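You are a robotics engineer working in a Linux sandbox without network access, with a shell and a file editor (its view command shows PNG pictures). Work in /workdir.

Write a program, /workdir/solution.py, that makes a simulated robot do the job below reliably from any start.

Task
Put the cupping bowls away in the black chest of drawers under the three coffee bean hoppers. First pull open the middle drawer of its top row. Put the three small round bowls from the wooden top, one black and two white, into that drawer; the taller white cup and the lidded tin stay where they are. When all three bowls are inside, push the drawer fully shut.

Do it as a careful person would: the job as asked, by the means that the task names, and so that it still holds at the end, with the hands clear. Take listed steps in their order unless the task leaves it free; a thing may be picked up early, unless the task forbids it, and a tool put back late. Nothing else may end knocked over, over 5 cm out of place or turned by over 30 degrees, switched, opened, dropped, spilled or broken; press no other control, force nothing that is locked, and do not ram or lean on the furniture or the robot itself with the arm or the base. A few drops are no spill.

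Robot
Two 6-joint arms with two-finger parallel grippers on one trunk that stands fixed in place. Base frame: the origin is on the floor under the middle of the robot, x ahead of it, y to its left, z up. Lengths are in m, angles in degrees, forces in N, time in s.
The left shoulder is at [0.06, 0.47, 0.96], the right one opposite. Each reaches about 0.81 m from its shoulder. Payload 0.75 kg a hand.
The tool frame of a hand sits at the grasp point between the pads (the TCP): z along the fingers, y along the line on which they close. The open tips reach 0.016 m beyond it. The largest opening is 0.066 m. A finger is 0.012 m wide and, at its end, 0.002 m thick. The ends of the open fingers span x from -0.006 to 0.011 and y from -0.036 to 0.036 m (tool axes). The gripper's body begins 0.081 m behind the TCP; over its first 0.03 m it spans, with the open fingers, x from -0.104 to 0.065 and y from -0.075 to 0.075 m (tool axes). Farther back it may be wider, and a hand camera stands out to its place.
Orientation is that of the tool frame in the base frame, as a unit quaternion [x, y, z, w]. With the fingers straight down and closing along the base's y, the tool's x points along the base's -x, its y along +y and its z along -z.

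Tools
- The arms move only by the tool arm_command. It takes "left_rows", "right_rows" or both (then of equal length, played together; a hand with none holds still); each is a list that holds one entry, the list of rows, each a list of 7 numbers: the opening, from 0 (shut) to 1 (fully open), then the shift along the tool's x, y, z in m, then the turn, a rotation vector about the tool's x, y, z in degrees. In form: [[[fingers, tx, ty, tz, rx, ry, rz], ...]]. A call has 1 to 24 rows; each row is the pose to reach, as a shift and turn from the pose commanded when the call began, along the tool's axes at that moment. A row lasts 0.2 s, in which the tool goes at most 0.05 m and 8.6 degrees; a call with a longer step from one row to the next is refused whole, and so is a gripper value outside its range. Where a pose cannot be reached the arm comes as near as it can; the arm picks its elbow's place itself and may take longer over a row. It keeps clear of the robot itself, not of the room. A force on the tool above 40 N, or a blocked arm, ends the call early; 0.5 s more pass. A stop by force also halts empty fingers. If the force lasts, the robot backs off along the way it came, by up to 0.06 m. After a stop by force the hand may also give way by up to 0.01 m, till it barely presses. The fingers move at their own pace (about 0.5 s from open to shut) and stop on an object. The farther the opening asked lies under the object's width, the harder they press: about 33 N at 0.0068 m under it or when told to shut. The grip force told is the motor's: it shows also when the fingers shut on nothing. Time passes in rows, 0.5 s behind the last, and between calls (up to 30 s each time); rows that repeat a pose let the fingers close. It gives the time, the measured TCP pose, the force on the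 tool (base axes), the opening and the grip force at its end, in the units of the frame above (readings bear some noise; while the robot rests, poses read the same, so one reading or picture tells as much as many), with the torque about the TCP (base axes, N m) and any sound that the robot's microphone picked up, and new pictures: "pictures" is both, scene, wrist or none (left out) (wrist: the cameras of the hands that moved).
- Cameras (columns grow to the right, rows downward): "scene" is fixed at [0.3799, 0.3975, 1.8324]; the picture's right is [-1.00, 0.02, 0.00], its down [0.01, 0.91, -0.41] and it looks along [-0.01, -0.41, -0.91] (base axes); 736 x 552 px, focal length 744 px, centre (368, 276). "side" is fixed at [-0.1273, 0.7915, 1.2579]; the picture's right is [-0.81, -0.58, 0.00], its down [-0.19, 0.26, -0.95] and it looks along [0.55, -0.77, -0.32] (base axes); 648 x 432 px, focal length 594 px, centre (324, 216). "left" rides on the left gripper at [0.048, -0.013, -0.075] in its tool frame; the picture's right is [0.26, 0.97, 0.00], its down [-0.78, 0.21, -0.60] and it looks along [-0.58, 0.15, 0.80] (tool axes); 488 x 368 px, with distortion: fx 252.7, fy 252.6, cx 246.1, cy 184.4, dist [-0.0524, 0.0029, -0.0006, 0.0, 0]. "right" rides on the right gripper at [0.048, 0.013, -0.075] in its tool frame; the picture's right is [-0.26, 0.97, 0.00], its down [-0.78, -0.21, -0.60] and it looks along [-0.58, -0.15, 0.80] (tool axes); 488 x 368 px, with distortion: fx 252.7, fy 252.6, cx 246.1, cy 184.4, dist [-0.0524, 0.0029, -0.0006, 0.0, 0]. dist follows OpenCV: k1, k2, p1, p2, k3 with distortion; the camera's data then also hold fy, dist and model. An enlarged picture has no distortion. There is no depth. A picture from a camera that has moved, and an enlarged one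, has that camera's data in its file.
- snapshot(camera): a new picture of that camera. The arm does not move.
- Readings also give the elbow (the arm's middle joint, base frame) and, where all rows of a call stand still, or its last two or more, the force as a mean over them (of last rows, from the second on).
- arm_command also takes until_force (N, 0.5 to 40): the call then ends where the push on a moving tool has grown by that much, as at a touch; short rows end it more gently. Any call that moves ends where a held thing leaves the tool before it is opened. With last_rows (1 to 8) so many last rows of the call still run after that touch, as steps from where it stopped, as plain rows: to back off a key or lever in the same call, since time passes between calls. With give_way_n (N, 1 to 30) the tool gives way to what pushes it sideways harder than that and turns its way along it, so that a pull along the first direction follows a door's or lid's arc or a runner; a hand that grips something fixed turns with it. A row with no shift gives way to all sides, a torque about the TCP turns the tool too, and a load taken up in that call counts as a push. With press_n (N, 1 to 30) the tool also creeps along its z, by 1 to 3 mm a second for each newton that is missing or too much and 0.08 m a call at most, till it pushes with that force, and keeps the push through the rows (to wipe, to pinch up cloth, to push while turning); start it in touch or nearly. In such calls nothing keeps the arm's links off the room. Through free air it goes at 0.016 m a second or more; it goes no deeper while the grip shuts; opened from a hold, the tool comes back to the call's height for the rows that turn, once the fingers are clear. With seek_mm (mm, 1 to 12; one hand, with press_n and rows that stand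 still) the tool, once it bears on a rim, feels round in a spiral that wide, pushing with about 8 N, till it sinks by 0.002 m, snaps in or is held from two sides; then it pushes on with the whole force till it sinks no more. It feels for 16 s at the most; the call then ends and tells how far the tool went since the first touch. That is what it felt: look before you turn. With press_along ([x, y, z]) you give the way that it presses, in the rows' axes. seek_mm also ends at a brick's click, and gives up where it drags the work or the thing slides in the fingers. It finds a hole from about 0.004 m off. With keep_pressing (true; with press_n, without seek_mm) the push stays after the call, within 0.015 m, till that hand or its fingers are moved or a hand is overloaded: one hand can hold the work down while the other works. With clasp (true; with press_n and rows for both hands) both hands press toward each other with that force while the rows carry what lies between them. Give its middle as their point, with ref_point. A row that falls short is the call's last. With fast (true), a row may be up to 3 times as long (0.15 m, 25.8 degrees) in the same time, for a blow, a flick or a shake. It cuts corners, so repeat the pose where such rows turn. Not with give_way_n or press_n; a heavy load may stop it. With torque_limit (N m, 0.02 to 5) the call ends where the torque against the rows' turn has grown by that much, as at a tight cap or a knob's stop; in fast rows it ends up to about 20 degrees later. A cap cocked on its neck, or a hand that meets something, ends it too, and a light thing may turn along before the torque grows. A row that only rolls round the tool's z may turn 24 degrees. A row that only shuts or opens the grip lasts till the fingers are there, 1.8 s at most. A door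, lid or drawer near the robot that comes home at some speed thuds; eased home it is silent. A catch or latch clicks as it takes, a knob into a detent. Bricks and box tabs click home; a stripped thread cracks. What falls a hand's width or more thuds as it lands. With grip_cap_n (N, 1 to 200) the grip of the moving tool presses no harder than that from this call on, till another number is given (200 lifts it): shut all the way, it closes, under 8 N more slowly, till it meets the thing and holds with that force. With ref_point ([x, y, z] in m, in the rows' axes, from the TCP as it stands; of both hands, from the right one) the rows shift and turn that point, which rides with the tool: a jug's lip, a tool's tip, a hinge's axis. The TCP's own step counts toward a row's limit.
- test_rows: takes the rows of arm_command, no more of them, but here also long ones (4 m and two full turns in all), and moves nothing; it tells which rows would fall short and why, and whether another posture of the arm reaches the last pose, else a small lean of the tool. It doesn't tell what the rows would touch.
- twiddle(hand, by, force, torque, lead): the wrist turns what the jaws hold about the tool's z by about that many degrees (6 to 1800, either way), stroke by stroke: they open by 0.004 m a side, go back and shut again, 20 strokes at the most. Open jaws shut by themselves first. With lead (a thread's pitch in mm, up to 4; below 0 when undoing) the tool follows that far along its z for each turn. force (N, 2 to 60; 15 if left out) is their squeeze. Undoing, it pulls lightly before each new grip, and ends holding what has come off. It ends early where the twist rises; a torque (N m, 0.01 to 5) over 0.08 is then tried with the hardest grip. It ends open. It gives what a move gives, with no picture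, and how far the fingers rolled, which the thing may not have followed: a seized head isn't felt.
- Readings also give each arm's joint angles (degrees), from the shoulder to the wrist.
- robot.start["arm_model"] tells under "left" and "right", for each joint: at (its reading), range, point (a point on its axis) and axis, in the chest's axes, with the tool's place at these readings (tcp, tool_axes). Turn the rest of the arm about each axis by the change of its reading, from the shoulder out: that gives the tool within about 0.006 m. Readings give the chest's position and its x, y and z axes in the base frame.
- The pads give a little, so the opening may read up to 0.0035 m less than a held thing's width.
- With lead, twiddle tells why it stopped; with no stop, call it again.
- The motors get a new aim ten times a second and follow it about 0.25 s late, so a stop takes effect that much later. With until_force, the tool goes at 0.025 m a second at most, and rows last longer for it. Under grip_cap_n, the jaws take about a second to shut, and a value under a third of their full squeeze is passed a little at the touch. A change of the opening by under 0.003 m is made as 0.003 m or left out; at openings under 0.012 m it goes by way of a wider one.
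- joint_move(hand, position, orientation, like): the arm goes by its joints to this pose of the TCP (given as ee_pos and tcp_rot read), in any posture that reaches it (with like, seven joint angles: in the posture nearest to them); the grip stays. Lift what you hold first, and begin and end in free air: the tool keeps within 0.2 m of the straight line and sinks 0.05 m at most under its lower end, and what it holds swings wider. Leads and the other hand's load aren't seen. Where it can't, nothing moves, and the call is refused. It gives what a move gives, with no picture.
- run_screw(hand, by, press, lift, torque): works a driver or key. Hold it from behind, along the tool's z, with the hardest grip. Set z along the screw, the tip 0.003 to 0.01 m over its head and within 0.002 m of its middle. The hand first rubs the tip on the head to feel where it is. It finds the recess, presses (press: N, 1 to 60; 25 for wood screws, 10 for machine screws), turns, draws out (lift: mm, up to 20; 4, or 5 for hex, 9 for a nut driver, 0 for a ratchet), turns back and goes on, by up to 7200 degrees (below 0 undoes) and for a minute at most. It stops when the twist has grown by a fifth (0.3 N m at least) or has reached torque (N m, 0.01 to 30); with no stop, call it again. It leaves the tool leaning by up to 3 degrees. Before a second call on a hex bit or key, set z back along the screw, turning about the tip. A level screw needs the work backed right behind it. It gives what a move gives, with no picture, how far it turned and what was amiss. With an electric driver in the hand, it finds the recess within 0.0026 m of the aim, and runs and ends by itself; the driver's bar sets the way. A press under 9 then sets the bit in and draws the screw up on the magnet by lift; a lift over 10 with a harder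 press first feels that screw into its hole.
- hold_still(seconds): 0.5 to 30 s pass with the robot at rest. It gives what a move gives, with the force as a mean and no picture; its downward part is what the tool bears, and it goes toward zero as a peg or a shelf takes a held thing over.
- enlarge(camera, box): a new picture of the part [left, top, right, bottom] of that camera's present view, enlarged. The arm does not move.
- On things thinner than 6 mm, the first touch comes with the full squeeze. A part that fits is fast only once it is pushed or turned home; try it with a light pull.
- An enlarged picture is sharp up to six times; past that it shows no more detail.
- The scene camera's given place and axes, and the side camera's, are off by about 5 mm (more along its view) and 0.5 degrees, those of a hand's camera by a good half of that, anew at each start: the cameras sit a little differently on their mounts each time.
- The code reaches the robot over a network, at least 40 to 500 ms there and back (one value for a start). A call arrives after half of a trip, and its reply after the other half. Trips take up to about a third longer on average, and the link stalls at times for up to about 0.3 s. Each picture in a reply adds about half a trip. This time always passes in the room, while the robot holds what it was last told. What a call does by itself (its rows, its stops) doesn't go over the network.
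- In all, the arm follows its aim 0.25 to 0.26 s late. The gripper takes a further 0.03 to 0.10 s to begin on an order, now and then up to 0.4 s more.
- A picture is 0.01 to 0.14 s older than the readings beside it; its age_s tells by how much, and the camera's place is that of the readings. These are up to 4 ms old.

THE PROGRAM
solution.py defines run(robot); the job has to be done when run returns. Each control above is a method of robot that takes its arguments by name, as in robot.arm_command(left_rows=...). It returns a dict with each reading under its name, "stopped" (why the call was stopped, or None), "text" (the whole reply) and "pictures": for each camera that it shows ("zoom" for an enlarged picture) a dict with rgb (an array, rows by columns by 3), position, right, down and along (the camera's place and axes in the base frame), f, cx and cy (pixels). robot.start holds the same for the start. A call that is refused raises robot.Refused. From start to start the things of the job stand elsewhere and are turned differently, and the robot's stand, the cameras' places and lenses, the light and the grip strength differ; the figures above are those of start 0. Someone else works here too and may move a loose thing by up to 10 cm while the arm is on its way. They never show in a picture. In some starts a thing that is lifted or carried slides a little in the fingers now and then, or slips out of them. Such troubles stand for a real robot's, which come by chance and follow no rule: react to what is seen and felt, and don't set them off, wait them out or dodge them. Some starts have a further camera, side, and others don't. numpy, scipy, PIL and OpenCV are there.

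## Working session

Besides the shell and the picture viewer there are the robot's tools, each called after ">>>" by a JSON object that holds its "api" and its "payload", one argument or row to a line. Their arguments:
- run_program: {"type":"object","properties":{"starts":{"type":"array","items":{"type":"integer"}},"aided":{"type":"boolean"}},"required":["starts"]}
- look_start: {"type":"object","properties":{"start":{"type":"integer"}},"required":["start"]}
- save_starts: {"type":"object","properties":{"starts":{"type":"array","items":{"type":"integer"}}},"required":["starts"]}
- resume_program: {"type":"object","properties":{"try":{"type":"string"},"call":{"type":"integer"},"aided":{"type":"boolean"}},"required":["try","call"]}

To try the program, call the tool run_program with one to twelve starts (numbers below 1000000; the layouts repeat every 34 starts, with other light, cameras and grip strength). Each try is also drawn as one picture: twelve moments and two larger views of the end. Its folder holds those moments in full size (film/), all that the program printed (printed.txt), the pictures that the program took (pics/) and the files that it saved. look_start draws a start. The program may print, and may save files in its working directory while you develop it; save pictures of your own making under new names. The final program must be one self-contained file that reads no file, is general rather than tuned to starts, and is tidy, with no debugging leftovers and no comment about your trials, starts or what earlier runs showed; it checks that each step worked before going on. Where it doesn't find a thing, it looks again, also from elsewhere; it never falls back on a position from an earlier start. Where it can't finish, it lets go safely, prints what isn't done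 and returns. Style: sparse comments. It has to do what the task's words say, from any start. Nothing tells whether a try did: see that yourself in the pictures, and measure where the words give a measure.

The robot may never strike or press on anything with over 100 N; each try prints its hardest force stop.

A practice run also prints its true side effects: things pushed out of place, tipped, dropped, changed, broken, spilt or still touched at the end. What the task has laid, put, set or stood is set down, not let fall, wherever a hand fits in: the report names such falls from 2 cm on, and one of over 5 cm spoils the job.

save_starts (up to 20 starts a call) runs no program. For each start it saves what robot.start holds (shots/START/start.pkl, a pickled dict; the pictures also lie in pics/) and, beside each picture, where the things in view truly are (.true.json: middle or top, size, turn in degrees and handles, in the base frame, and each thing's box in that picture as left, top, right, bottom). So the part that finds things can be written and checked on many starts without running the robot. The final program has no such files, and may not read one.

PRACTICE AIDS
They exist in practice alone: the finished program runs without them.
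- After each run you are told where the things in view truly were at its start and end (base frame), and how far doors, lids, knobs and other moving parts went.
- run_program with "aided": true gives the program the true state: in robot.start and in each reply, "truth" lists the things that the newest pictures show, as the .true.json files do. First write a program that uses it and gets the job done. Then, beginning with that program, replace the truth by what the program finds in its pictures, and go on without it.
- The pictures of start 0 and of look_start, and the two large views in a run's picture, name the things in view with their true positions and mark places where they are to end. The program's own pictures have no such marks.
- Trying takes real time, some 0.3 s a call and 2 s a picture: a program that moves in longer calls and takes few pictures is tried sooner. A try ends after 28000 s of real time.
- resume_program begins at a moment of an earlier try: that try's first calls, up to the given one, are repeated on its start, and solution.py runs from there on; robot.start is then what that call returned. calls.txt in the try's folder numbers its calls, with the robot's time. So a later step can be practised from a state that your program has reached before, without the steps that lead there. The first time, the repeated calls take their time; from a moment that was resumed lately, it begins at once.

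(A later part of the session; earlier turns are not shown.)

View /workdir/view/a.png

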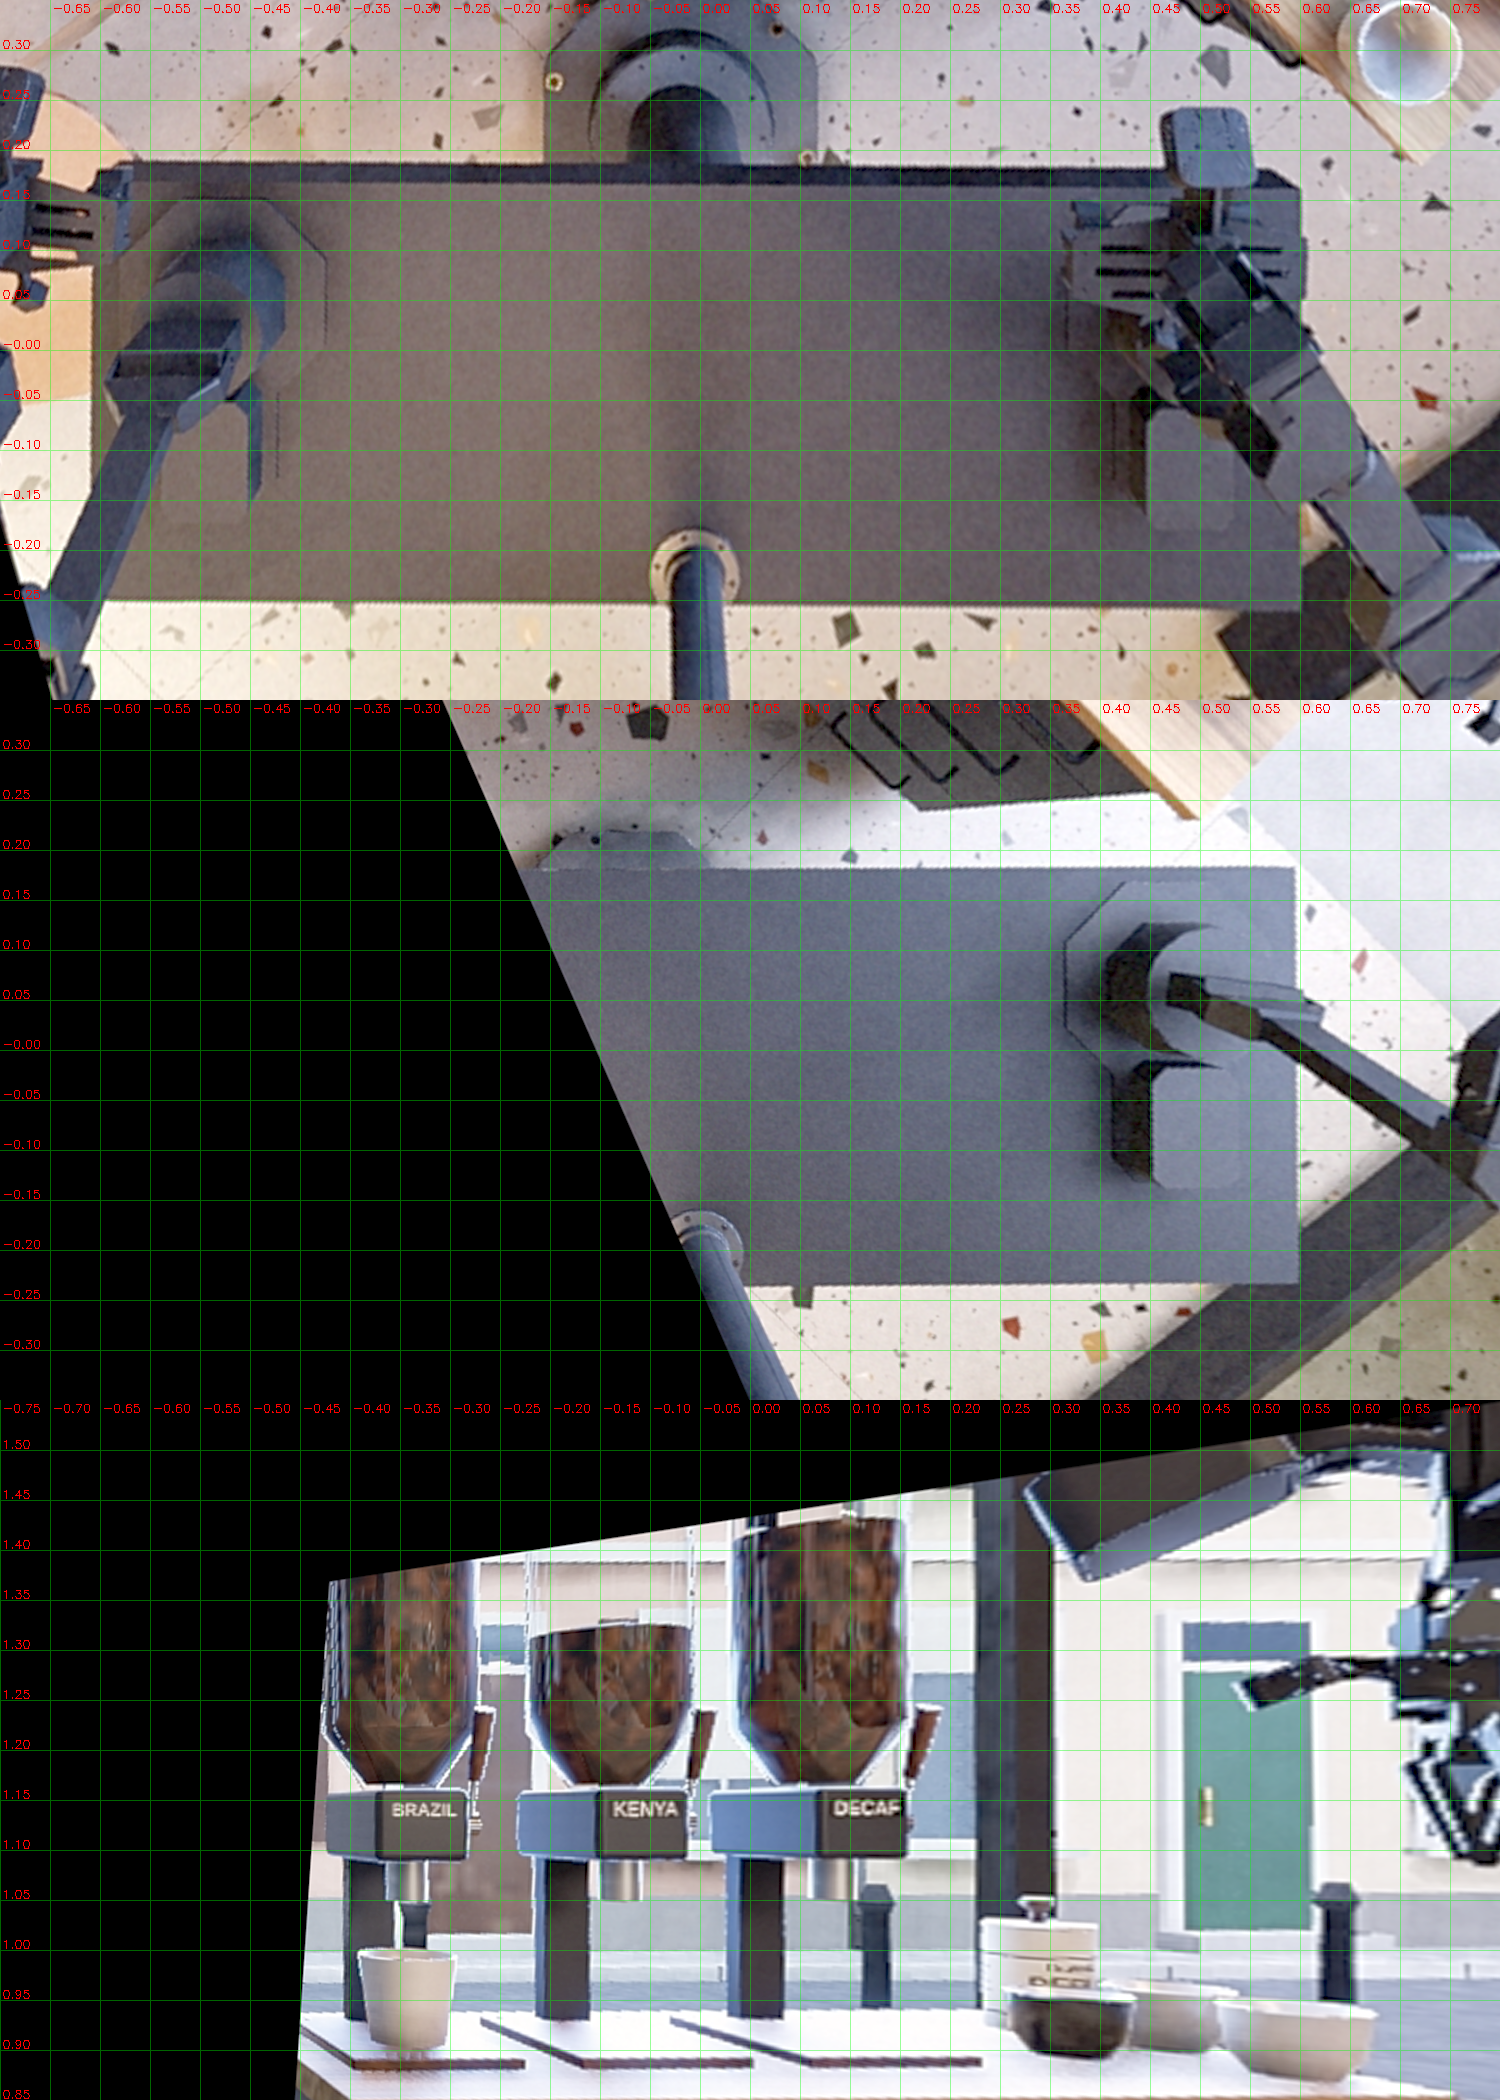

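```bash
mkdir -p /workdir/src; cd /workdir; cat > src/core.py <<'E'
import cv2
import numpy as np
from scipy.optimize import least_squares
from scipy.spatial.transform import Rotation

rad = np.radians
UP = np.array([0.0, 0.0, 1.0])
HANDS = ("left", "right")

# Furniture frame: origin on the floor under the shut drawer's handle, u into the chest, v to its left.
TOP = (0.006, 0.416, -0.459, 0.459, 0.870, 0.900)
PLATES = [(0.108, 0.328, v - 0.08, v + 0.08, 0.900, 0.912) for v in (-0.075, 0.135, 0.345)]
FRONT_U, HANDLE_Z, TRAVEL = 0.033, 0.789, 0.218
PANEL = (FRONT_U, 0.051, -0.148, 0.148, 0.675, 0.864)
INSIDE = (0.065, 0.321, -0.116, 0.116, 0.696, 0.850)
WALL = 0.012
TOP_Z, FLOOR_Z = TOP[5], INSIDE[4]
BOWL_R, BOWL_H, FOOT_R = 0.0455, 0.060, 0.024
TIN_R, TIN_H = 0.046, 0.118

SHOULDER = {"left": np.array([0.06, 0.47, 0.96]), "right": np.array([0.06, -0.47, 0.96])}
UPPER, FORE, TOOL, BEND = np.hypot(0.3, 0.06), 0.3, 0.2, np.arctan2(0.06, 0.3)
Q_LOW = rad([-150.0, -70.0, 36.0, -150.0, 18.0, -168.0])
Q_HIGH = rad([150.0, 67.0, 160.0, 150.0, 121.0, 168.0])
JAW = 0.066


class Trouble(Exception):
    pass


# ---------------------------------------------------------------- geometry

def rot(axis, angle):
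    angle = np.asarray(angle, float)
    i, j = (axis + 1) % 3, (axis + 2) % 3
    R = np.zeros(angle.shape + (3, 3))
    R[..., axis, axis] = 1
    R[..., i, i] = R[..., j, j] = np.cos(angle)
    R[..., j, i] = np.sin(angle)
    R[..., i, j] = -R[..., j, i]
    return R


def turn(vector):
    return Rotation.from_rotvec(vector).as_matrix()


def turn_of(R):
    return Rotation.from_matrix(R).as_rotvec()


def norm(v):
    return np.linalg.norm(v, axis=-1)


def unit(v):
    return v / np.maximum(norm(v), 1e-9)[..., None]


def attitude(yaw, lean, tilt):
    """Fingers down and turned by yaw; lean swings them along the jaws' line, tilt across it."""
    return rot(2, yaw) @ rot(1, np.pi) @ rot(0, -np.asarray(lean)) @ rot(1, -np.asarray(tilt))


def resample(path, step):
    path = np.asarray(path, float)
    out = [path[:1]]
    for a, b in zip(path, path[1:]):
        n = max(1, int(np.ceil(np.max(np.abs(b - a) / step))))
        out.append(np.linspace(a, b, n + 1)[1:])
    return np.vstack(out)


def forward(shoulder, q):
    q = np.moveaxis(np.asarray(q, float), -1, 0)
    base = rot(2, q[0])
    elbow = shoulder + UPPER * (base @ rot(1, q[1] + BEND))[..., 2]
    R = base @ rot(1, q[1] + q[2])
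    wrist = elbow + FORE * R[..., 2]
    R = R @ rot(2, q[3]) @ rot(1, q[4]) @ rot(2, q[5])
    return wrist + TOOL * R[..., 2], R, elbow, wrist


def inverse(shoulder, p, R):
    w = p - TOOL * R[..., 2] - shoulder
    out, dist = np.hypot(w[..., 0], w[..., 1]), norm(w)
    bend = np.arccos(np.clip((dist ** 2 - UPPER ** 2 - FORE ** 2) / (2 * UPPER * FORE), -1, 1))
    upper = np.arctan2(out, w[..., 2]) - np.arctan2(FORE * np.sin(bend), UPPER + FORE * np.cos(bend))
    swing = np.arctan2(w[..., 1], w[..., 0])
    M = np.swapaxes(rot(2, swing) @ rot(1, upper + bend), -1, -2) @ R
    return np.stack([swing, upper - BEND, bend + BEND, np.arctan2(M[..., 1, 2], M[..., 0, 2]),
                     np.arccos(np.clip(M[..., 2, 2], -1, 1)), np.arctan2(M[..., 2, 1], -M[..., 2, 0])], -1)


def joint_room(q):
    return np.minimum(q - Q_LOW, Q_HIGH - q).min(-1)


def loft(sections, along=0.014, across=0.026):
    """Points on a solid whose sections (x0, x1, y0, y1, depth behind the TCP) are given."""
    points = []
    for x0, x1, y0, y1, back in resample(sections, along):
        xs = np.linspace(x0, x1, int(np.ceil((x1 - x0) / across)) + 1)
        ys = np.linspace(y0, y1, int(np.ceil((y1 - y0) / across)) + 1)
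        points += [(x, y, -back) for x in xs for y in ys if x in (x0, x1) or y in (y0, y1)]
    return np.array(points)


FINGER = loft([(-0.005, 0.008, 0.0, 0.002, -0.016), (-0.017, 0.018, 0.003, 0.018, 0.02),
               (-0.028, 0.028, 0.005, 0.026, 0.05), (-0.02, 0.02, 0.006, 0.026, 0.074)], across=0.06)
RAIL = loft([(-0.018, 0.018, -0.075, 0.075, 0.074), (-0.019, 0.019, -0.075, 0.075, 0.099)], 0.03, 0.019)
MOTOR = loft([(-0.034, 0.034, -0.014, 0.014, 0.097), (-0.04, 0.022, -0.023, 0.023, 0.11),
              (-0.04, 0.022, -0.023, 0.023, 0.135), (-0.03, 0.03, -0.028, 0.028, 0.145),
              (-0.028, 0.028, -0.028, 0.028, 0.22)], across=0.04)
BLOCK = loft([(-0.106, -0.104, -0.023, 0.023, 0.10), (-0.114, -0.062, -0.024, 0.024, 0.12),
              (-0.075, -0.062, -0.022, 0.022, 0.141)], 0.021)
LENS = loft([(0.052, 0.056, 0.008, 0.02, 0.072), (0.044, 0.065, 0.003, 0.024, 0.083),
             (0.048, 0.055, 0.005, 0.02, 0.094)])


def fingers(width):
    one = FINGER + [0, width / 2, 0]
    return np.vstack([one, one * [1, -1, 1]])


def body(hand):
    return np.vstack([RAIL, MOTOR, BLOCK, LENS * [1, -1 if hand == "left" else 1, 1]])


def ring(radius, z, n):
    a = np.arange(n) * 2 * np.pi / n
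    return np.stack([radius * np.cos(a), radius * np.sin(a), np.full(n, float(z))], -1)


def drawer_boxes(pulled):
    u0, u1, v0, v1, z0, z1 = INSIDE
    boxes = [PANEL, (PANEL[1], u0, v0, v1, z0, z1), (u1, u1 + WALL, v0, v1, z0, z1),
             (PANEL[1], u1, v0 - WALL, v0, z0 - WALL, z1), (PANEL[1], u1, v1, v1 + WALL, z0 - WALL, z1)]
    return np.array(boxes) - np.array([1, 1, 0, 0, 0, 0]) * pulled


def hopper_boxes():
    boxes = []
    for plate in PLATES:
        v = (plate[2] + plate[3]) / 2
        boxes += [(0.138, 0.30, v - 0.042, v + 0.042, 1.09, 1.165), (0.268, 0.30, v - 0.02, v + 0.02, 0.9, 1.09),
                  (0.165, 0.205, v - 0.02, v + 0.02, 1.05, 1.09), (0.122, 0.19, v - 0.07, v - 0.04, 1.11, 1.242)]
    return boxes


class Room:
    """Distance to the nearest obstacle, on a grid in the furniture frame."""
    CELL, CAP = 0.003, 0.06
    LOW, HIGH = np.array([-0.6, -0.9, 0.66]), np.array([0.48, 0.7, 1.56])

    def __init__(self, grid=None):
        self.axes = [np.arange(a, b, self.CELL, dtype=np.float32) for a, b in zip(self.LOW, self.HIGH)]
        shape = [len(a) for a in self.axes]
        self.grid = np.full(shape, round(self.CAP * 2000), np.int8) if grid is None else grid.copy()

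    def copy(self):
        return Room(self.grid)

    def add(self, box, footprint):
        cut = tuple(slice(*np.searchsorted(a, [box[2 * k] - self.CAP, box[2 * k + 1] + self.CAP]))
                    for k, a in enumerate(self.axes))
        u, v, z = (a[c] for a, c in zip(self.axes, cut))
        high = np.maximum(box[4] - z, z - box[5]).astype(np.float32)
        for i, row in enumerate(footprint(u[:, None], v[None, :]).astype(np.float32)):
            flat = row[:, None]
            d = np.hypot(np.maximum(flat, 0), np.maximum(high, 0)) + np.minimum(np.maximum(flat, high), 0)
            view = self.grid[cut][i]
            np.minimum(view, np.rint(np.clip(d, -self.CAP, self.CAP) * 2000).astype(np.int8), out=view)

    @staticmethod
    def rectangle(box, u, v):
        a, b = np.maximum(box[0] - u, u - box[1]), np.maximum(box[2] - v, v - box[3])
        return np.hypot(np.maximum(a, 0), np.maximum(b, 0)) + np.minimum(np.maximum(a, b), 0)

    def add_box(self, box):
        self.add(box, lambda u, v: self.rectangle(box, u, v))

    def add_post(self, centre, radius, z0, z1):
        cu, cv = centre[:2]
        self.add((cu - radius, cu + radius, cv - radius, cv + radius, z0, z1),
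                 lambda u, v: np.hypot(u - cu, v - cv) - radius)

    def add_bowl(self, centre, foot):
        self.add_post(centre, BOWL_R + 0.001, foot + 0.02, foot + BOWL_H)

    def distance(self, points):
        cell = np.rint((points - self.LOW.astype(np.float32)) * np.float32(1 / self.CELL)).astype(np.int32)
        index = np.ravel_multi_index(tuple(np.moveaxis(cell, -1, 0)), self.grid.shape, mode="clip")
        return self.grid.ravel()[index] * np.float32(0.0005)


class Place:
    """Where the chest stands in the base frame."""

    def __init__(self, x, y, yaw):
        self.origin, self.yaw, self.R = np.array([x, y, 0.0]), yaw, rot(2, yaw)

    def local(self, p):
        return (p - self.origin) @ self.R

    def base(self, p):
        return p @ self.R.T + self.origin


def fixed_room(place):
    room = Room()
    half = PANEL[3]
    for box in [TOP, (FRONT_U, 0.41, -0.45, -half, 0, 0.87), (FRONT_U, 0.41, half, 0.45, 0, 0.87),
                (FRONT_U, 0.41, -half, half, 0, PANEL[4]), (PANEL[1], 0.41, -half, half, 0.856, 0.87),
                (0.45, 1.0, -2, 2, 0, 2), (-2, 2, 0.64, 1.0, 0, 2)] + PLATES + hopper_boxes():
        room.add_box(box)
    for v in (-0.3, 0.3):
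        room.add_box((-0.005, FRONT_U, v - 0.075, v + 0.075, HANDLE_Z - 0.005, HANDLE_Z + 0.005))
    for plate in PLATES:
        room.add_post((0.2, (plate[2] + plate[3]) / 2), 0.08, 1.18, 1.48)
    room.add_post((0.185, 0.345), 0.05, 0.9, 1.0)

    def deck(u, v):
        p = place.base(np.stack(np.broadcast_arrays(u, v, 0.0), -1))
        return Room.rectangle((-0.245, 0.18, -0.605, 0.605), p[..., 0], p[..., 1])

    room.add((-2, 2, -2, 2, 0.78, 0.835), deck)
    room.add_post(place.local(np.array([-0.21, 0.0, 0.0])), 0.04, 0.8, 2.0)
    for hand in HANDS:
        room.add_post(place.local(SHOULDER[hand]), 0.075, 0.8, 0.99)
    return room


def segment_distance(points, a, b):
    d, rel = (b - a)[..., None, :], points - a[..., None, :]
    t = np.clip((rel * d).sum(-1) / (d * d).sum(-1), 0, 1)
    return norm(rel - t[..., None] * d)


def placed(points, p, R):
    return points.astype(np.float32) @ np.swapaxes(R, -1, -2).astype(np.float32) + p[..., None, :].astype(np.float32)


def find_path(start, goal, free, sample, step, rng, rounds=400):
    """Two random trees grown toward each other, then shortened; None where they do not meet."""
    def reach(a, b):
        line = resample([a, b], step)[1:]
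        ok = free(line)
        return line[:len(ok) if ok.all() else int(np.argmin(ok))], ok.all()

    path = [start, goal] if reach(start, goal)[1] else None
    trees = [([start], [None]), ([goal], [None])]
    for n in range(0 if path else rounds):
        aim, ends = sample(), []
        for nodes, parents in (trees[n % 2], trees[1 - n % 2]):
            near = int(np.argmin(norm((np.array(nodes) - aim) / step)))
            line, whole = reach(nodes[near], aim)
            if len(line) == 0:
                break
            for node in list(line[3::4]) + [line[-1]]:
                nodes.append(node)
                parents.append(near)
                near = len(nodes) - 1
            aim, chain = line[-1], []
            while near is not None:
                chain.append(nodes[near])
                near = parents[near]
            ends.append(chain)
        if len(ends) == 2 and whole:
            path = ends[n % 2][::-1] + ends[1 - n % 2]
            break
    if path is None:
        return None
    path = resample(path, step)
    for _ in range(40 if len(trees[0][0]) > 1 else 0):
        i, j = np.sort(rng.integers(len(path), size=2))
        if j > i + 1 and reach(path[i], path[j])[1]:
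            path = np.vstack([path[:i], resample(path[[i, j]], step), path[j + 1:]])
    return path
E
cat > src/collect.py <<'E'
import pickle
class A0:
    def __init__(s,robot,hand,place):
        s.robot=robot;s.hand=hand;s.place=place;s.read(robot.start);s.cp=s.p.copy();s.cR=s.R.copy();s.g=1.0
        s.sh=SHOULDER[hand];s.rng=np.random.default_rng(1);s.body=body(hand)
    def read(s,r):
        h=s.hand;s.r=r
        s.p=np.array(r[h+'_ee_pos']);s.R=Rotation.from_quat(r[h+'_tcp_rot']).as_matrix();j=rad(r[h+'_joint angles'])[[0,1,3,4,5,6]]
        s.q=j*([-1,1,1,-1,1,-1] if h=='left' else 1);s.f=np.array(r[h+'_force']);s.w=r[h+'_width']
    def clear(s,room,q,w=JAW):
        p,R,e,wr=forward(s.sh,q)
        P=placed(np.vstack([s.body,fingers(w)]),p,R)
        d=room.distance(s.place.local(P)).min(-1)
        t=np.linspace(0,1,12)[:,None]
        links=np.concatenate([e[:,None]+t*(wr-e)[:,None],e[:,None]+.5*t*(s.sh-e)[:,None]],1)
        d=np.minimum(d,room.distance(s.place.local(links)).min(-1)-.03)
        B=placed(np.vstack([BLOCK[::2],RAIL[::5]]),p,R)
        d=np.minimum(d,segment_distance(B,e,wr).min(-1)-.01)
        d=np.minimum(d,segment_distance(P[:,::6],s.sh+0*e,e).min(-1)-.04)
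        return d
    def play(s,ps,Rs,**kw):
        path=list(zip(ps,Rs))
        while path:
            ch,path=path[:24],path[24:]
            rows=[[s.g,*map(float,s.cR.T@(a-s.cp)),*map(float,np.degrees(turn_of(s.cR.T@b)))] for a,b in ch]
            k=dict(kw)
            if path: k.pop('pictures',None)
            r=s.robot.arm_command(**{s.hand+'_rows':[rows]},**k)
            s.read(r);s.cp,s.cR=ch[-1]
            print('go',s.hand,'t',r['t'],'err',((s.p-s.cp)*1e3).round(1),np.degrees(turn_of(s.R@s.cR.T)).round(1),'F',s.f,'w',s.w,'j',np.degrees(s.q).round(),r['stopped'])
            if r['stopped']:
                print(r['text']);s.cp=s.p.copy();s.cR=s.R.copy();break
        return r
    def go(s,p=None,R=None,g=None,step=.03,hold=0,**kw):
        p=s.cp if p is None else np.array(p,float);R=s.cR if R is None else R
        if g is not None:s.g=g
        rv=turn_of(s.cR.T@R)
        n=int(max(1,np.ceil(norm(p-s.cp)/step),np.ceil(np.degrees(norm(rv))/7)))
        t=np.r_[np.arange(1,n+1)/n,np.ones(hold)][:,None]
        return s.play(s.cp+(p-s.cp)*t,s.cR@turn(rv*t),**kw)
    def travel(s,room,q,**kw):
        q0=inverse(s.sh,s.cp,s.cR)
        m=min(.02,s.clear(room,np.array([q0,q]),s.g*JAW).min()-.002)
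        lo=np.maximum(np.minimum(q0,q)-.8,Q_LOW);hi=np.minimum(np.maximum(q0,q)+.8,Q_HIGH)
        path=find_path(q0,q,lambda x:s.clear(room,x,s.g*JAW)>m,lambda:s.rng.uniform(lo,hi),rad([1.2,1.2,1.5,2,2,3]),s.rng)
        if path is None: print('no path',m);return None
        p,R=forward(s.sh,path)[:2]
        keep=[0]
        for i in range(1,len(p)):
            if i==len(p)-1 or norm(p[i+1]-p[keep[-1]])>.045 or norm(turn_of(R[keep[-1]].T@R[i+1]))>rad(8): keep.append(i)
        return s.play(p[keep[1:]],R[keep[1:]],**kw)
def run(robot):
    d=[t for t in robot.start['truth'] if 'spare lid' in t['name']][0]
    h=np.array(d['handles'][0]);a=-np.array(d['axis']);place=Place(h[0],h[1],np.arctan2(a[1],a[0]));C=place.R
    hand=min(HANDS,key=lambda k:norm(SHOULDER[k]-h))
    A=A0(robot,hand,place);room=fixed_room(place)
    room.add_box((0.02,.4,-.46,-.05,.9,.96));room.add_box((.24,.42,-.46,-.15,.9,1.04))
    shut=room.copy();opn=room.copy()
    for b in drawer_boxes(0):shut.add_box(b)
    for b in drawer_boxes(TRAVEL):opn.add_box(b)
    opn.add_box((-.223,-.185,-.075,.075,.784,.794))
    if hand=='left' and abs(place.yaw)<.3:
        B=A0(robot,'right',place);B.travel(shut,rad([10,-30,105,0,105,0]))
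    def tool(a,b,s):
        a,b=rad(a),rad(b)
        y=-s*np.array([np.cos(a),0,np.sin(a)]);z=np.cos(b)*np.array([np.sin(a),0,-np.cos(a)])+np.sin(b)*np.array([0,1,0])
        return C@np.stack([np.cross(y,z),y,z],1)
    s=1 if hand=='right' else -1
    log=[]
    def rec(r,pulled):
        if r: log.append(dict(pic=r['pictures'][hand],q=A.q,p=A.p,R=A.R,w=A.w,pulled=pulled,hand=hand,h=h,yaw=place.yaw,f=A.f,cp=A.cp,cR=A.cR,truth=[t for t in r['truth'] if 'top spare' in t['name'] or 'bowl' in t['name']]))
    R=tool(60,15*s,s);A.g=.7
    rec(A.travel(shut,inverse(A.sh,h-R[:,2]*.14,R),pictures='wrist'),0)
    rec(A.go(h-R[:,2]*.05,R,pictures='wrist'),0)
    A.go(h,R,step=.01)
    A.go(g=0,hold=3)
    A.go(h+C@[-.228,0,0],tool(42,15*s+10*s*(hand=='left'),s),step=.015)
    A.go(A.p,A.R,g=.35,hold=3)
    A.go(A.cp-A.cR[:,2]*.04+C@[-.01,0,0],step=.01)
    A.go(A.cp+[0,0,.1],g=1)
    rng=np.random.default_rng(int(abs(h[1])*1000));n=0
    while n<26:
        over=n%3==2
        p=place.base(rng.uniform([0,-.35,1.0],[.15,0,1.08]) if over else rng.uniform([-.14,-.06,.86],[-.04,.06,1.0]))
        R=attitude(rng.uniform(-np.pi,np.pi),rad(rng.uniform(-15,15)),rad(rng.uniform(-30,30)))
        q=inverse(A.sh,p,R)
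        if joint_room(q)<0 or A.clear(opn,q[None])[0]<.025 or abs(q[5]-A.q[5])>2.2: continue
        rec(A.travel(opn,q,pictures='wrist'),TRAVEL);n+=1
    pickle.dump(log,open('log.pkl','wb'))
E
cat src/core.py src/collect.py > solution.py; python3 - <<'E'
import time;from solution import *
t=time.time();r=fixed_room(Place(.5,0,0));print(time.time()-t,r.grid.shape,len(body('left')),len(fingers(0)))
q=rad([[20,10,80,30,70,-40.]]);p,R,e,w=forward(SHOULDER['left'],q);print(np.degrees(inverse(SHOULDER['left'],p,R)))
E
```

```text
0.36648082733154297 (360, 534, 300) 176 72
[[ 20.  10.  80.  30.  70. -40.]]
```

```bash
cd /workdir; ls; ls runs; cat src/core.py
```

```text
base.py
dev.py
mont.py
pics
runs
shots
show.py
solution.py
src
start0
study.py
summ.py
view
003_start2
004_start20
005_start17
005_start21
006_start15
007_start21
import cv2
import numpy as np
from scipy.optimize import least_squares
from scipy.spatial.transform import Rotation

rad = np.radians
UP = np.array([0.0, 0.0, 1.0])
HANDS = ("left", "right")

# Furniture frame: origin on the floor under the shut drawer's handle, u into the chest, v to its left.
TOP = (0.006, 0.416, -0.459, 0.459, 0.870, 0.900)
PLATES = [(0.108, 0.328, v - 0.08, v + 0.08, 0.900, 0.912) for v in (-0.075, 0.135, 0.345)]
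FRONT_U, HANDLE_Z, TRAVEL = 0.033, 0.789, 0.218
PANEL = (FRONT_U, 0.051, -0.148, 0.148, 0.675, 0.864)
INSIDE = (0.065, 0.321, -0.116, 0.116, 0.696, 0.850)
WALL = 0.012
TOP_Z, FLOOR_Z = TOP[5], INSIDE[4]
BOWL_R, BOWL_H, FOOT_R = 0.0455, 0.060, 0.024
TIN_R, TIN_H = 0.046, 0.118

SHOULDER = {"left": np.array([0.06, 0.47, 0.96]), "right": np.array([0.06, -0.47, 0.96])}
UPPER, FORE, TOOL, BEND = np.hypot(0.3, 0.06), 0.3, 0.2, np.arctan2(0.06, 0.3)
Q_LOW = rad([-150.0, -70.0, 36.0, -150.0, 18.0, -168.0])
Q_HIGH = rad([150.0, 67.0, 160.0, 150.0, 121.0, 168.0])
JAW = 0.066


class Trouble(Exception):
    pass


# ---------------------------------------------------------------- geometry

def rot(axis, angle):
    angle = np.asarray(angle, float)
    i, j = (axis + 1) % 3, (axis + 2) % 3
    R = np.zeros(angle.shape + (3, 3))
    R[..., axis, axis] = 1
    R[..., i, i] = R[..., j, j] = np.cos(angle)
    R[..., j, i] = np.sin(angle)
    R[..., i, j] = -R[..., j, i]
    return R


def turn(vector):
    return Rotation.from_rotvec(vector).as_matrix()


def turn_of(R):
    return Rotation.from_matrix(R).as_rotvec()


def norm(v):
    return np.linalg.norm(v, axis=-1)


def unit(v):
    return v / np.maximum(norm(v), 1e-9)[..., None]


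def attitude(yaw, lean, tilt):
    """Fingers down and turned by yaw; lean swings them along the jaws' line, tilt across it."""
    return rot(2, yaw) @ rot(1, np.pi) @ rot(0, -np.asarray(lean)) @ rot(1, -np.asarray(tilt))


def resample(path, step):
    path = np.asarray(path, float)
    out = [path[:1]]
    for a, b in zip(path, path[1:]):
        n = max(1, int(np.ceil(np.max(np.abs(b - a) / step))))
        out.append(np.linspace(a, b, n + 1)[1:])
    return np.vstack(out)


def forward(shoulder, q):
    q = np.moveaxis(np.asarray(q, float), -1, 0)
    base = rot(2, q[0])
    elbow = shoulder + UPPER * (base @ rot(1, q[1] + BEND))[..., 2]
    R = base @ rot(1, q[1] + q[2])
    wrist = elbow + FORE * R[..., 2]
    R = R @ rot(2, q[3]) @ rot(1, q[4]) @ rot(2, q[5])
    return wrist + TOOL * R[..., 2], R, elbow, wrist


def inverse(shoulder, p, R):
    w = p - TOOL * R[..., 2] - shoulder
    out, dist = np.hypot(w[..., 0], w[..., 1]), norm(w)
    bend = np.arccos(np.clip((dist ** 2 - UPPER ** 2 - FORE ** 2) / (2 * UPPER * FORE), -1, 1))
    upper = np.arctan2(out, w[..., 2]) - np.arctan2(FORE * np.sin(bend), UPPER + FORE * np.cos(bend))
    swing = np.arctan2(w[..., 1], w[..., 0])
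    M = np.swapaxes(rot(2, swing) @ rot(1, upper + bend), -1, -2) @ R
    return np.stack([swing, upper - BEND, bend + BEND, np.arctan2(M[..., 1, 2], M[..., 0, 2]),
                     np.arccos(np.clip(M[..., 2, 2], -1, 1)), np.arctan2(M[..., 2, 1], -M[..., 2, 0])], -1)


def joint_room(q):
    return np.minimum(q - Q_LOW, Q_HIGH - q).min(-1)


def loft(sections, along=0.014, across=0.026):
    """Points on a solid whose sections (x0, x1, y0, y1, depth behind the TCP) are given."""
    points = []
    for x0, x1, y0, y1, back in resample(sections, along):
        xs = np.linspace(x0, x1, int(np.ceil((x1 - x0) / across)) + 1)
        ys = np.linspace(y0, y1, int(np.ceil((y1 - y0) / across)) + 1)
        points += [(x, y, -back) for x in xs for y in ys if x in (x0, x1) or y in (y0, y1)]
    return np.array(points)


FINGER = loft([(-0.005, 0.008, 0.0, 0.002, -0.016), (-0.017, 0.018, 0.003, 0.018, 0.02),
               (-0.028, 0.028, 0.005, 0.026, 0.05), (-0.02, 0.02, 0.006, 0.026, 0.074)], across=0.06)
RAIL = loft([(-0.018, 0.018, -0.075, 0.075, 0.074), (-0.019, 0.019, -0.075, 0.075, 0.099)], 0.03, 0.019)
MOTOR = loft([(-0.034, 0.034, -0.014, 0.014, 0.097), (-0.04, 0.022, -0.023, 0.023, 0.11),
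              (-0.04, 0.022, -0.023, 0.023, 0.135), (-0.03, 0.03, -0.028, 0.028, 0.145),
              (-0.028, 0.028, -0.028, 0.028, 0.22)], across=0.04)
BLOCK = loft([(-0.106, -0.104, -0.023, 0.023, 0.10), (-0.114, -0.062, -0.024, 0.024, 0.12),
              (-0.075, -0.062, -0.022, 0.022, 0.141)], 0.021)
LENS = loft([(0.052, 0.056, 0.008, 0.02, 0.072), (0.044, 0.065, 0.003, 0.024, 0.083),
             (0.048, 0.055, 0.005, 0.02, 0.094)])


def fingers(width):
    one = FINGER + [0, width / 2, 0]
    return np.vstack([one, one * [1, -1, 1]])


def body(hand):
    return np.vstack([RAIL, MOTOR, BLOCK, LENS * [1, -1 if hand == "left" else 1, 1]])


def ring(radius, z, n):
    a = np.arange(n) * 2 * np.pi / n
    return np.stack([radius * np.cos(a), radius * np.sin(a), np.full(n, float(z))], -1)


def drawer_boxes(pulled):
    u0, u1, v0, v1, z0, z1 = INSIDE
    boxes = [PANEL, (PANEL[1], u0, v0, v1, z0, z1), (u1, u1 + WALL, v0, v1, z0, z1),
             (PANEL[1], u1, v0 - WALL, v0, z0 - WALL, z1), (PANEL[1], u1, v1, v1 + WALL, z0 - WALL, z1)]
    return np.array(boxes) - np.array([1, 1, 0, 0, 0, 0]) * pulled


def hopper_boxes():
    boxes = []
    for plate in PLATES:
        v = (plate[2] + plate[3]) / 2
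        boxes += [(0.138, 0.30, v - 0.042, v + 0.042, 1.09, 1.165), (0.268, 0.30, v - 0.02, v + 0.02, 0.9, 1.09),
                  (0.165, 0.205, v - 0.02, v + 0.02, 1.05, 1.09), (0.122, 0.19, v - 0.07, v - 0.04, 1.11, 1.242)]
    return boxes


class Room:
    """Distance to the nearest obstacle, on a grid in the furniture frame."""
    CELL, CAP = 0.003, 0.06
    LOW, HIGH = np.array([-0.6, -0.9, 0.66]), np.array([0.48, 0.7, 1.56])

    def __init__(self, grid=None):
        self.axes = [np.arange(a, b, self.CELL, dtype=np.float32) for a, b in zip(self.LOW, self.HIGH)]
        shape = [len(a) for a in self.axes]
        self.grid = np.full(shape, round(self.CAP * 2000), np.int8) if grid is None else grid.copy()

    def copy(self):
        return Room(self.grid)

    def add(self, box, footprint):
        cut = tuple(slice(*np.searchsorted(a, [box[2 * k] - self.CAP, box[2 * k + 1] + self.CAP]))
                    for k, a in enumerate(self.axes))
        u, v, z = (a[c] for a, c in zip(self.axes, cut))
        high = np.maximum(box[4] - z, z - box[5]).astype(np.float32)
        for i, row in enumerate(footprint(u[:, None], v[None, :]).astype(np.float32)):
            flat = row[:, None]
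            d = np.hypot(np.maximum(flat, 0), np.maximum(high, 0)) + np.minimum(np.maximum(flat, high), 0)
            view = self.grid[cut][i]
            np.minimum(view, np.rint(np.clip(d, -self.CAP, self.CAP) * 2000).astype(np.int8), out=view)

    @staticmethod
    def rectangle(box, u, v):
        a, b = np.maximum(box[0] - u, u - box[1]), np.maximum(box[2] - v, v - box[3])
        return np.hypot(np.maximum(a, 0), np.maximum(b, 0)) + np.minimum(np.maximum(a, b), 0)

    def add_box(self, box):
        self.add(box, lambda u, v: self.rectangle(box, u, v))

    def add_post(self, centre, radius, z0, z1):
        cu, cv = centre[:2]
        self.add((cu - radius, cu + radius, cv - radius, cv + radius, z0, z1),
                 lambda u, v: np.hypot(u - cu, v - cv) - radius)

    def add_bowl(self, centre, foot):
        self.add_post(centre, BOWL_R + 0.001, foot + 0.02, foot + BOWL_H)

    def distance(self, points):
        cell = np.rint((points - self.LOW.astype(np.float32)) * np.float32(1 / self.CELL)).astype(np.int32)
        index = np.ravel_multi_index(tuple(np.moveaxis(cell, -1, 0)), self.grid.shape, mode="clip")
        return self.grid.ravel()[index] * np.float32(0.0005)


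class Place:
    """Where the chest stands in the base frame."""

    def __init__(self, x, y, yaw):
        self.origin, self.yaw, self.R = np.array([x, y, 0.0]), yaw, rot(2, yaw)

    def local(self, p):
        return (p - self.origin) @ self.R

    def base(self, p):
        return p @ self.R.T + self.origin


def fixed_room(place):
    room = Room()
    half = PANEL[3]
    for box in [TOP, (FRONT_U, 0.41, -0.45, -half, 0, 0.87), (FRONT_U, 0.41, half, 0.45, 0, 0.87),
                (FRONT_U, 0.41, -half, half, 0, PANEL[4]), (PANEL[1], 0.41, -half, half, 0.856, 0.87),
                (0.45, 1.0, -2, 2, 0, 2), (-2, 2, 0.64, 1.0, 0, 2)] + PLATES + hopper_boxes():
        room.add_box(box)
    for v in (-0.3, 0.3):
        room.add_box((-0.005, FRONT_U, v - 0.075, v + 0.075, HANDLE_Z - 0.005, HANDLE_Z + 0.005))
    for plate in PLATES:
        room.add_post((0.2, (plate[2] + plate[3]) / 2), 0.08, 1.18, 1.48)
    room.add_post((0.185, 0.345), 0.05, 0.9, 1.0)

    def deck(u, v):
        p = place.base(np.stack(np.broadcast_arrays(u, v, 0.0), -1))
        return Room.rectangle((-0.245, 0.18, -0.605, 0.605), p[..., 0], p[..., 1])

    room.add((-2, 2, -2, 2, 0.78, 0.835), deck)
    room.add_post(place.local(np.array([-0.21, 0.0, 0.0])), 0.04, 0.8, 2.0)
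    for hand in HANDS:
        room.add_post(place.local(SHOULDER[hand]), 0.075, 0.8, 0.99)
    return room


def segment_distance(points, a, b):
    d, rel = (b - a)[..., None, :], points - a[..., None, :]
    t = np.clip((rel * d).sum(-1) / (d * d).sum(-1), 0, 1)
    return norm(rel - t[..., None] * d)


def placed(points, p, R):
    return points.astype(np.float32) @ np.swapaxes(R, -1, -2).astype(np.float32) + p[..., None, :].astype(np.float32)


def find_path(start, goal, free, sample, step, rng, rounds=400):
    """Two random trees grown toward each other, then shortened; None where they do not meet."""
    def reach(a, b):
        line = resample([a, b], step)[1:]
        ok = free(line)
        return line[:len(ok) if ok.all() else int(np.argmin(ok))], ok.all()

    path = [start, goal] if reach(start, goal)[1] else None
    trees = [([start], [None]), ([goal], [None])]
    for n in range(0 if path else rounds):
        aim, ends = sample(), []
        for nodes, parents in (trees[n % 2], trees[1 - n % 2]):
            near = int(np.argmin(norm((np.array(nodes) - aim) / step)))
            line, whole = reach(nodes[near], aim)
            if len(line) == 0:
                break
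            for node in list(line[3::4]) + [line[-1]]:
                nodes.append(node)
                parents.append(near)
                near = len(nodes) - 1
            aim, chain = line[-1], []
            while near is not None:
                chain.append(nodes[near])
                near = parents[near]
            ends.append(chain)
        if len(ends) == 2 and whole:
            path = ends[n % 2][::-1] + ends[1 - n % 2]
            break
    if path is None:
        return None
    path = resample(path, step)
    for _ in range(40 if len(trees[0][0]) > 1 else 0):
        i, j = np.sort(rng.integers(len(path), size=2))
        if j > i + 1 and reach(path[i], path[j])[1]:
            path = np.vstack([path[:i], resample(path[[i, j]], step), path[j + 1:]])
    return path
```

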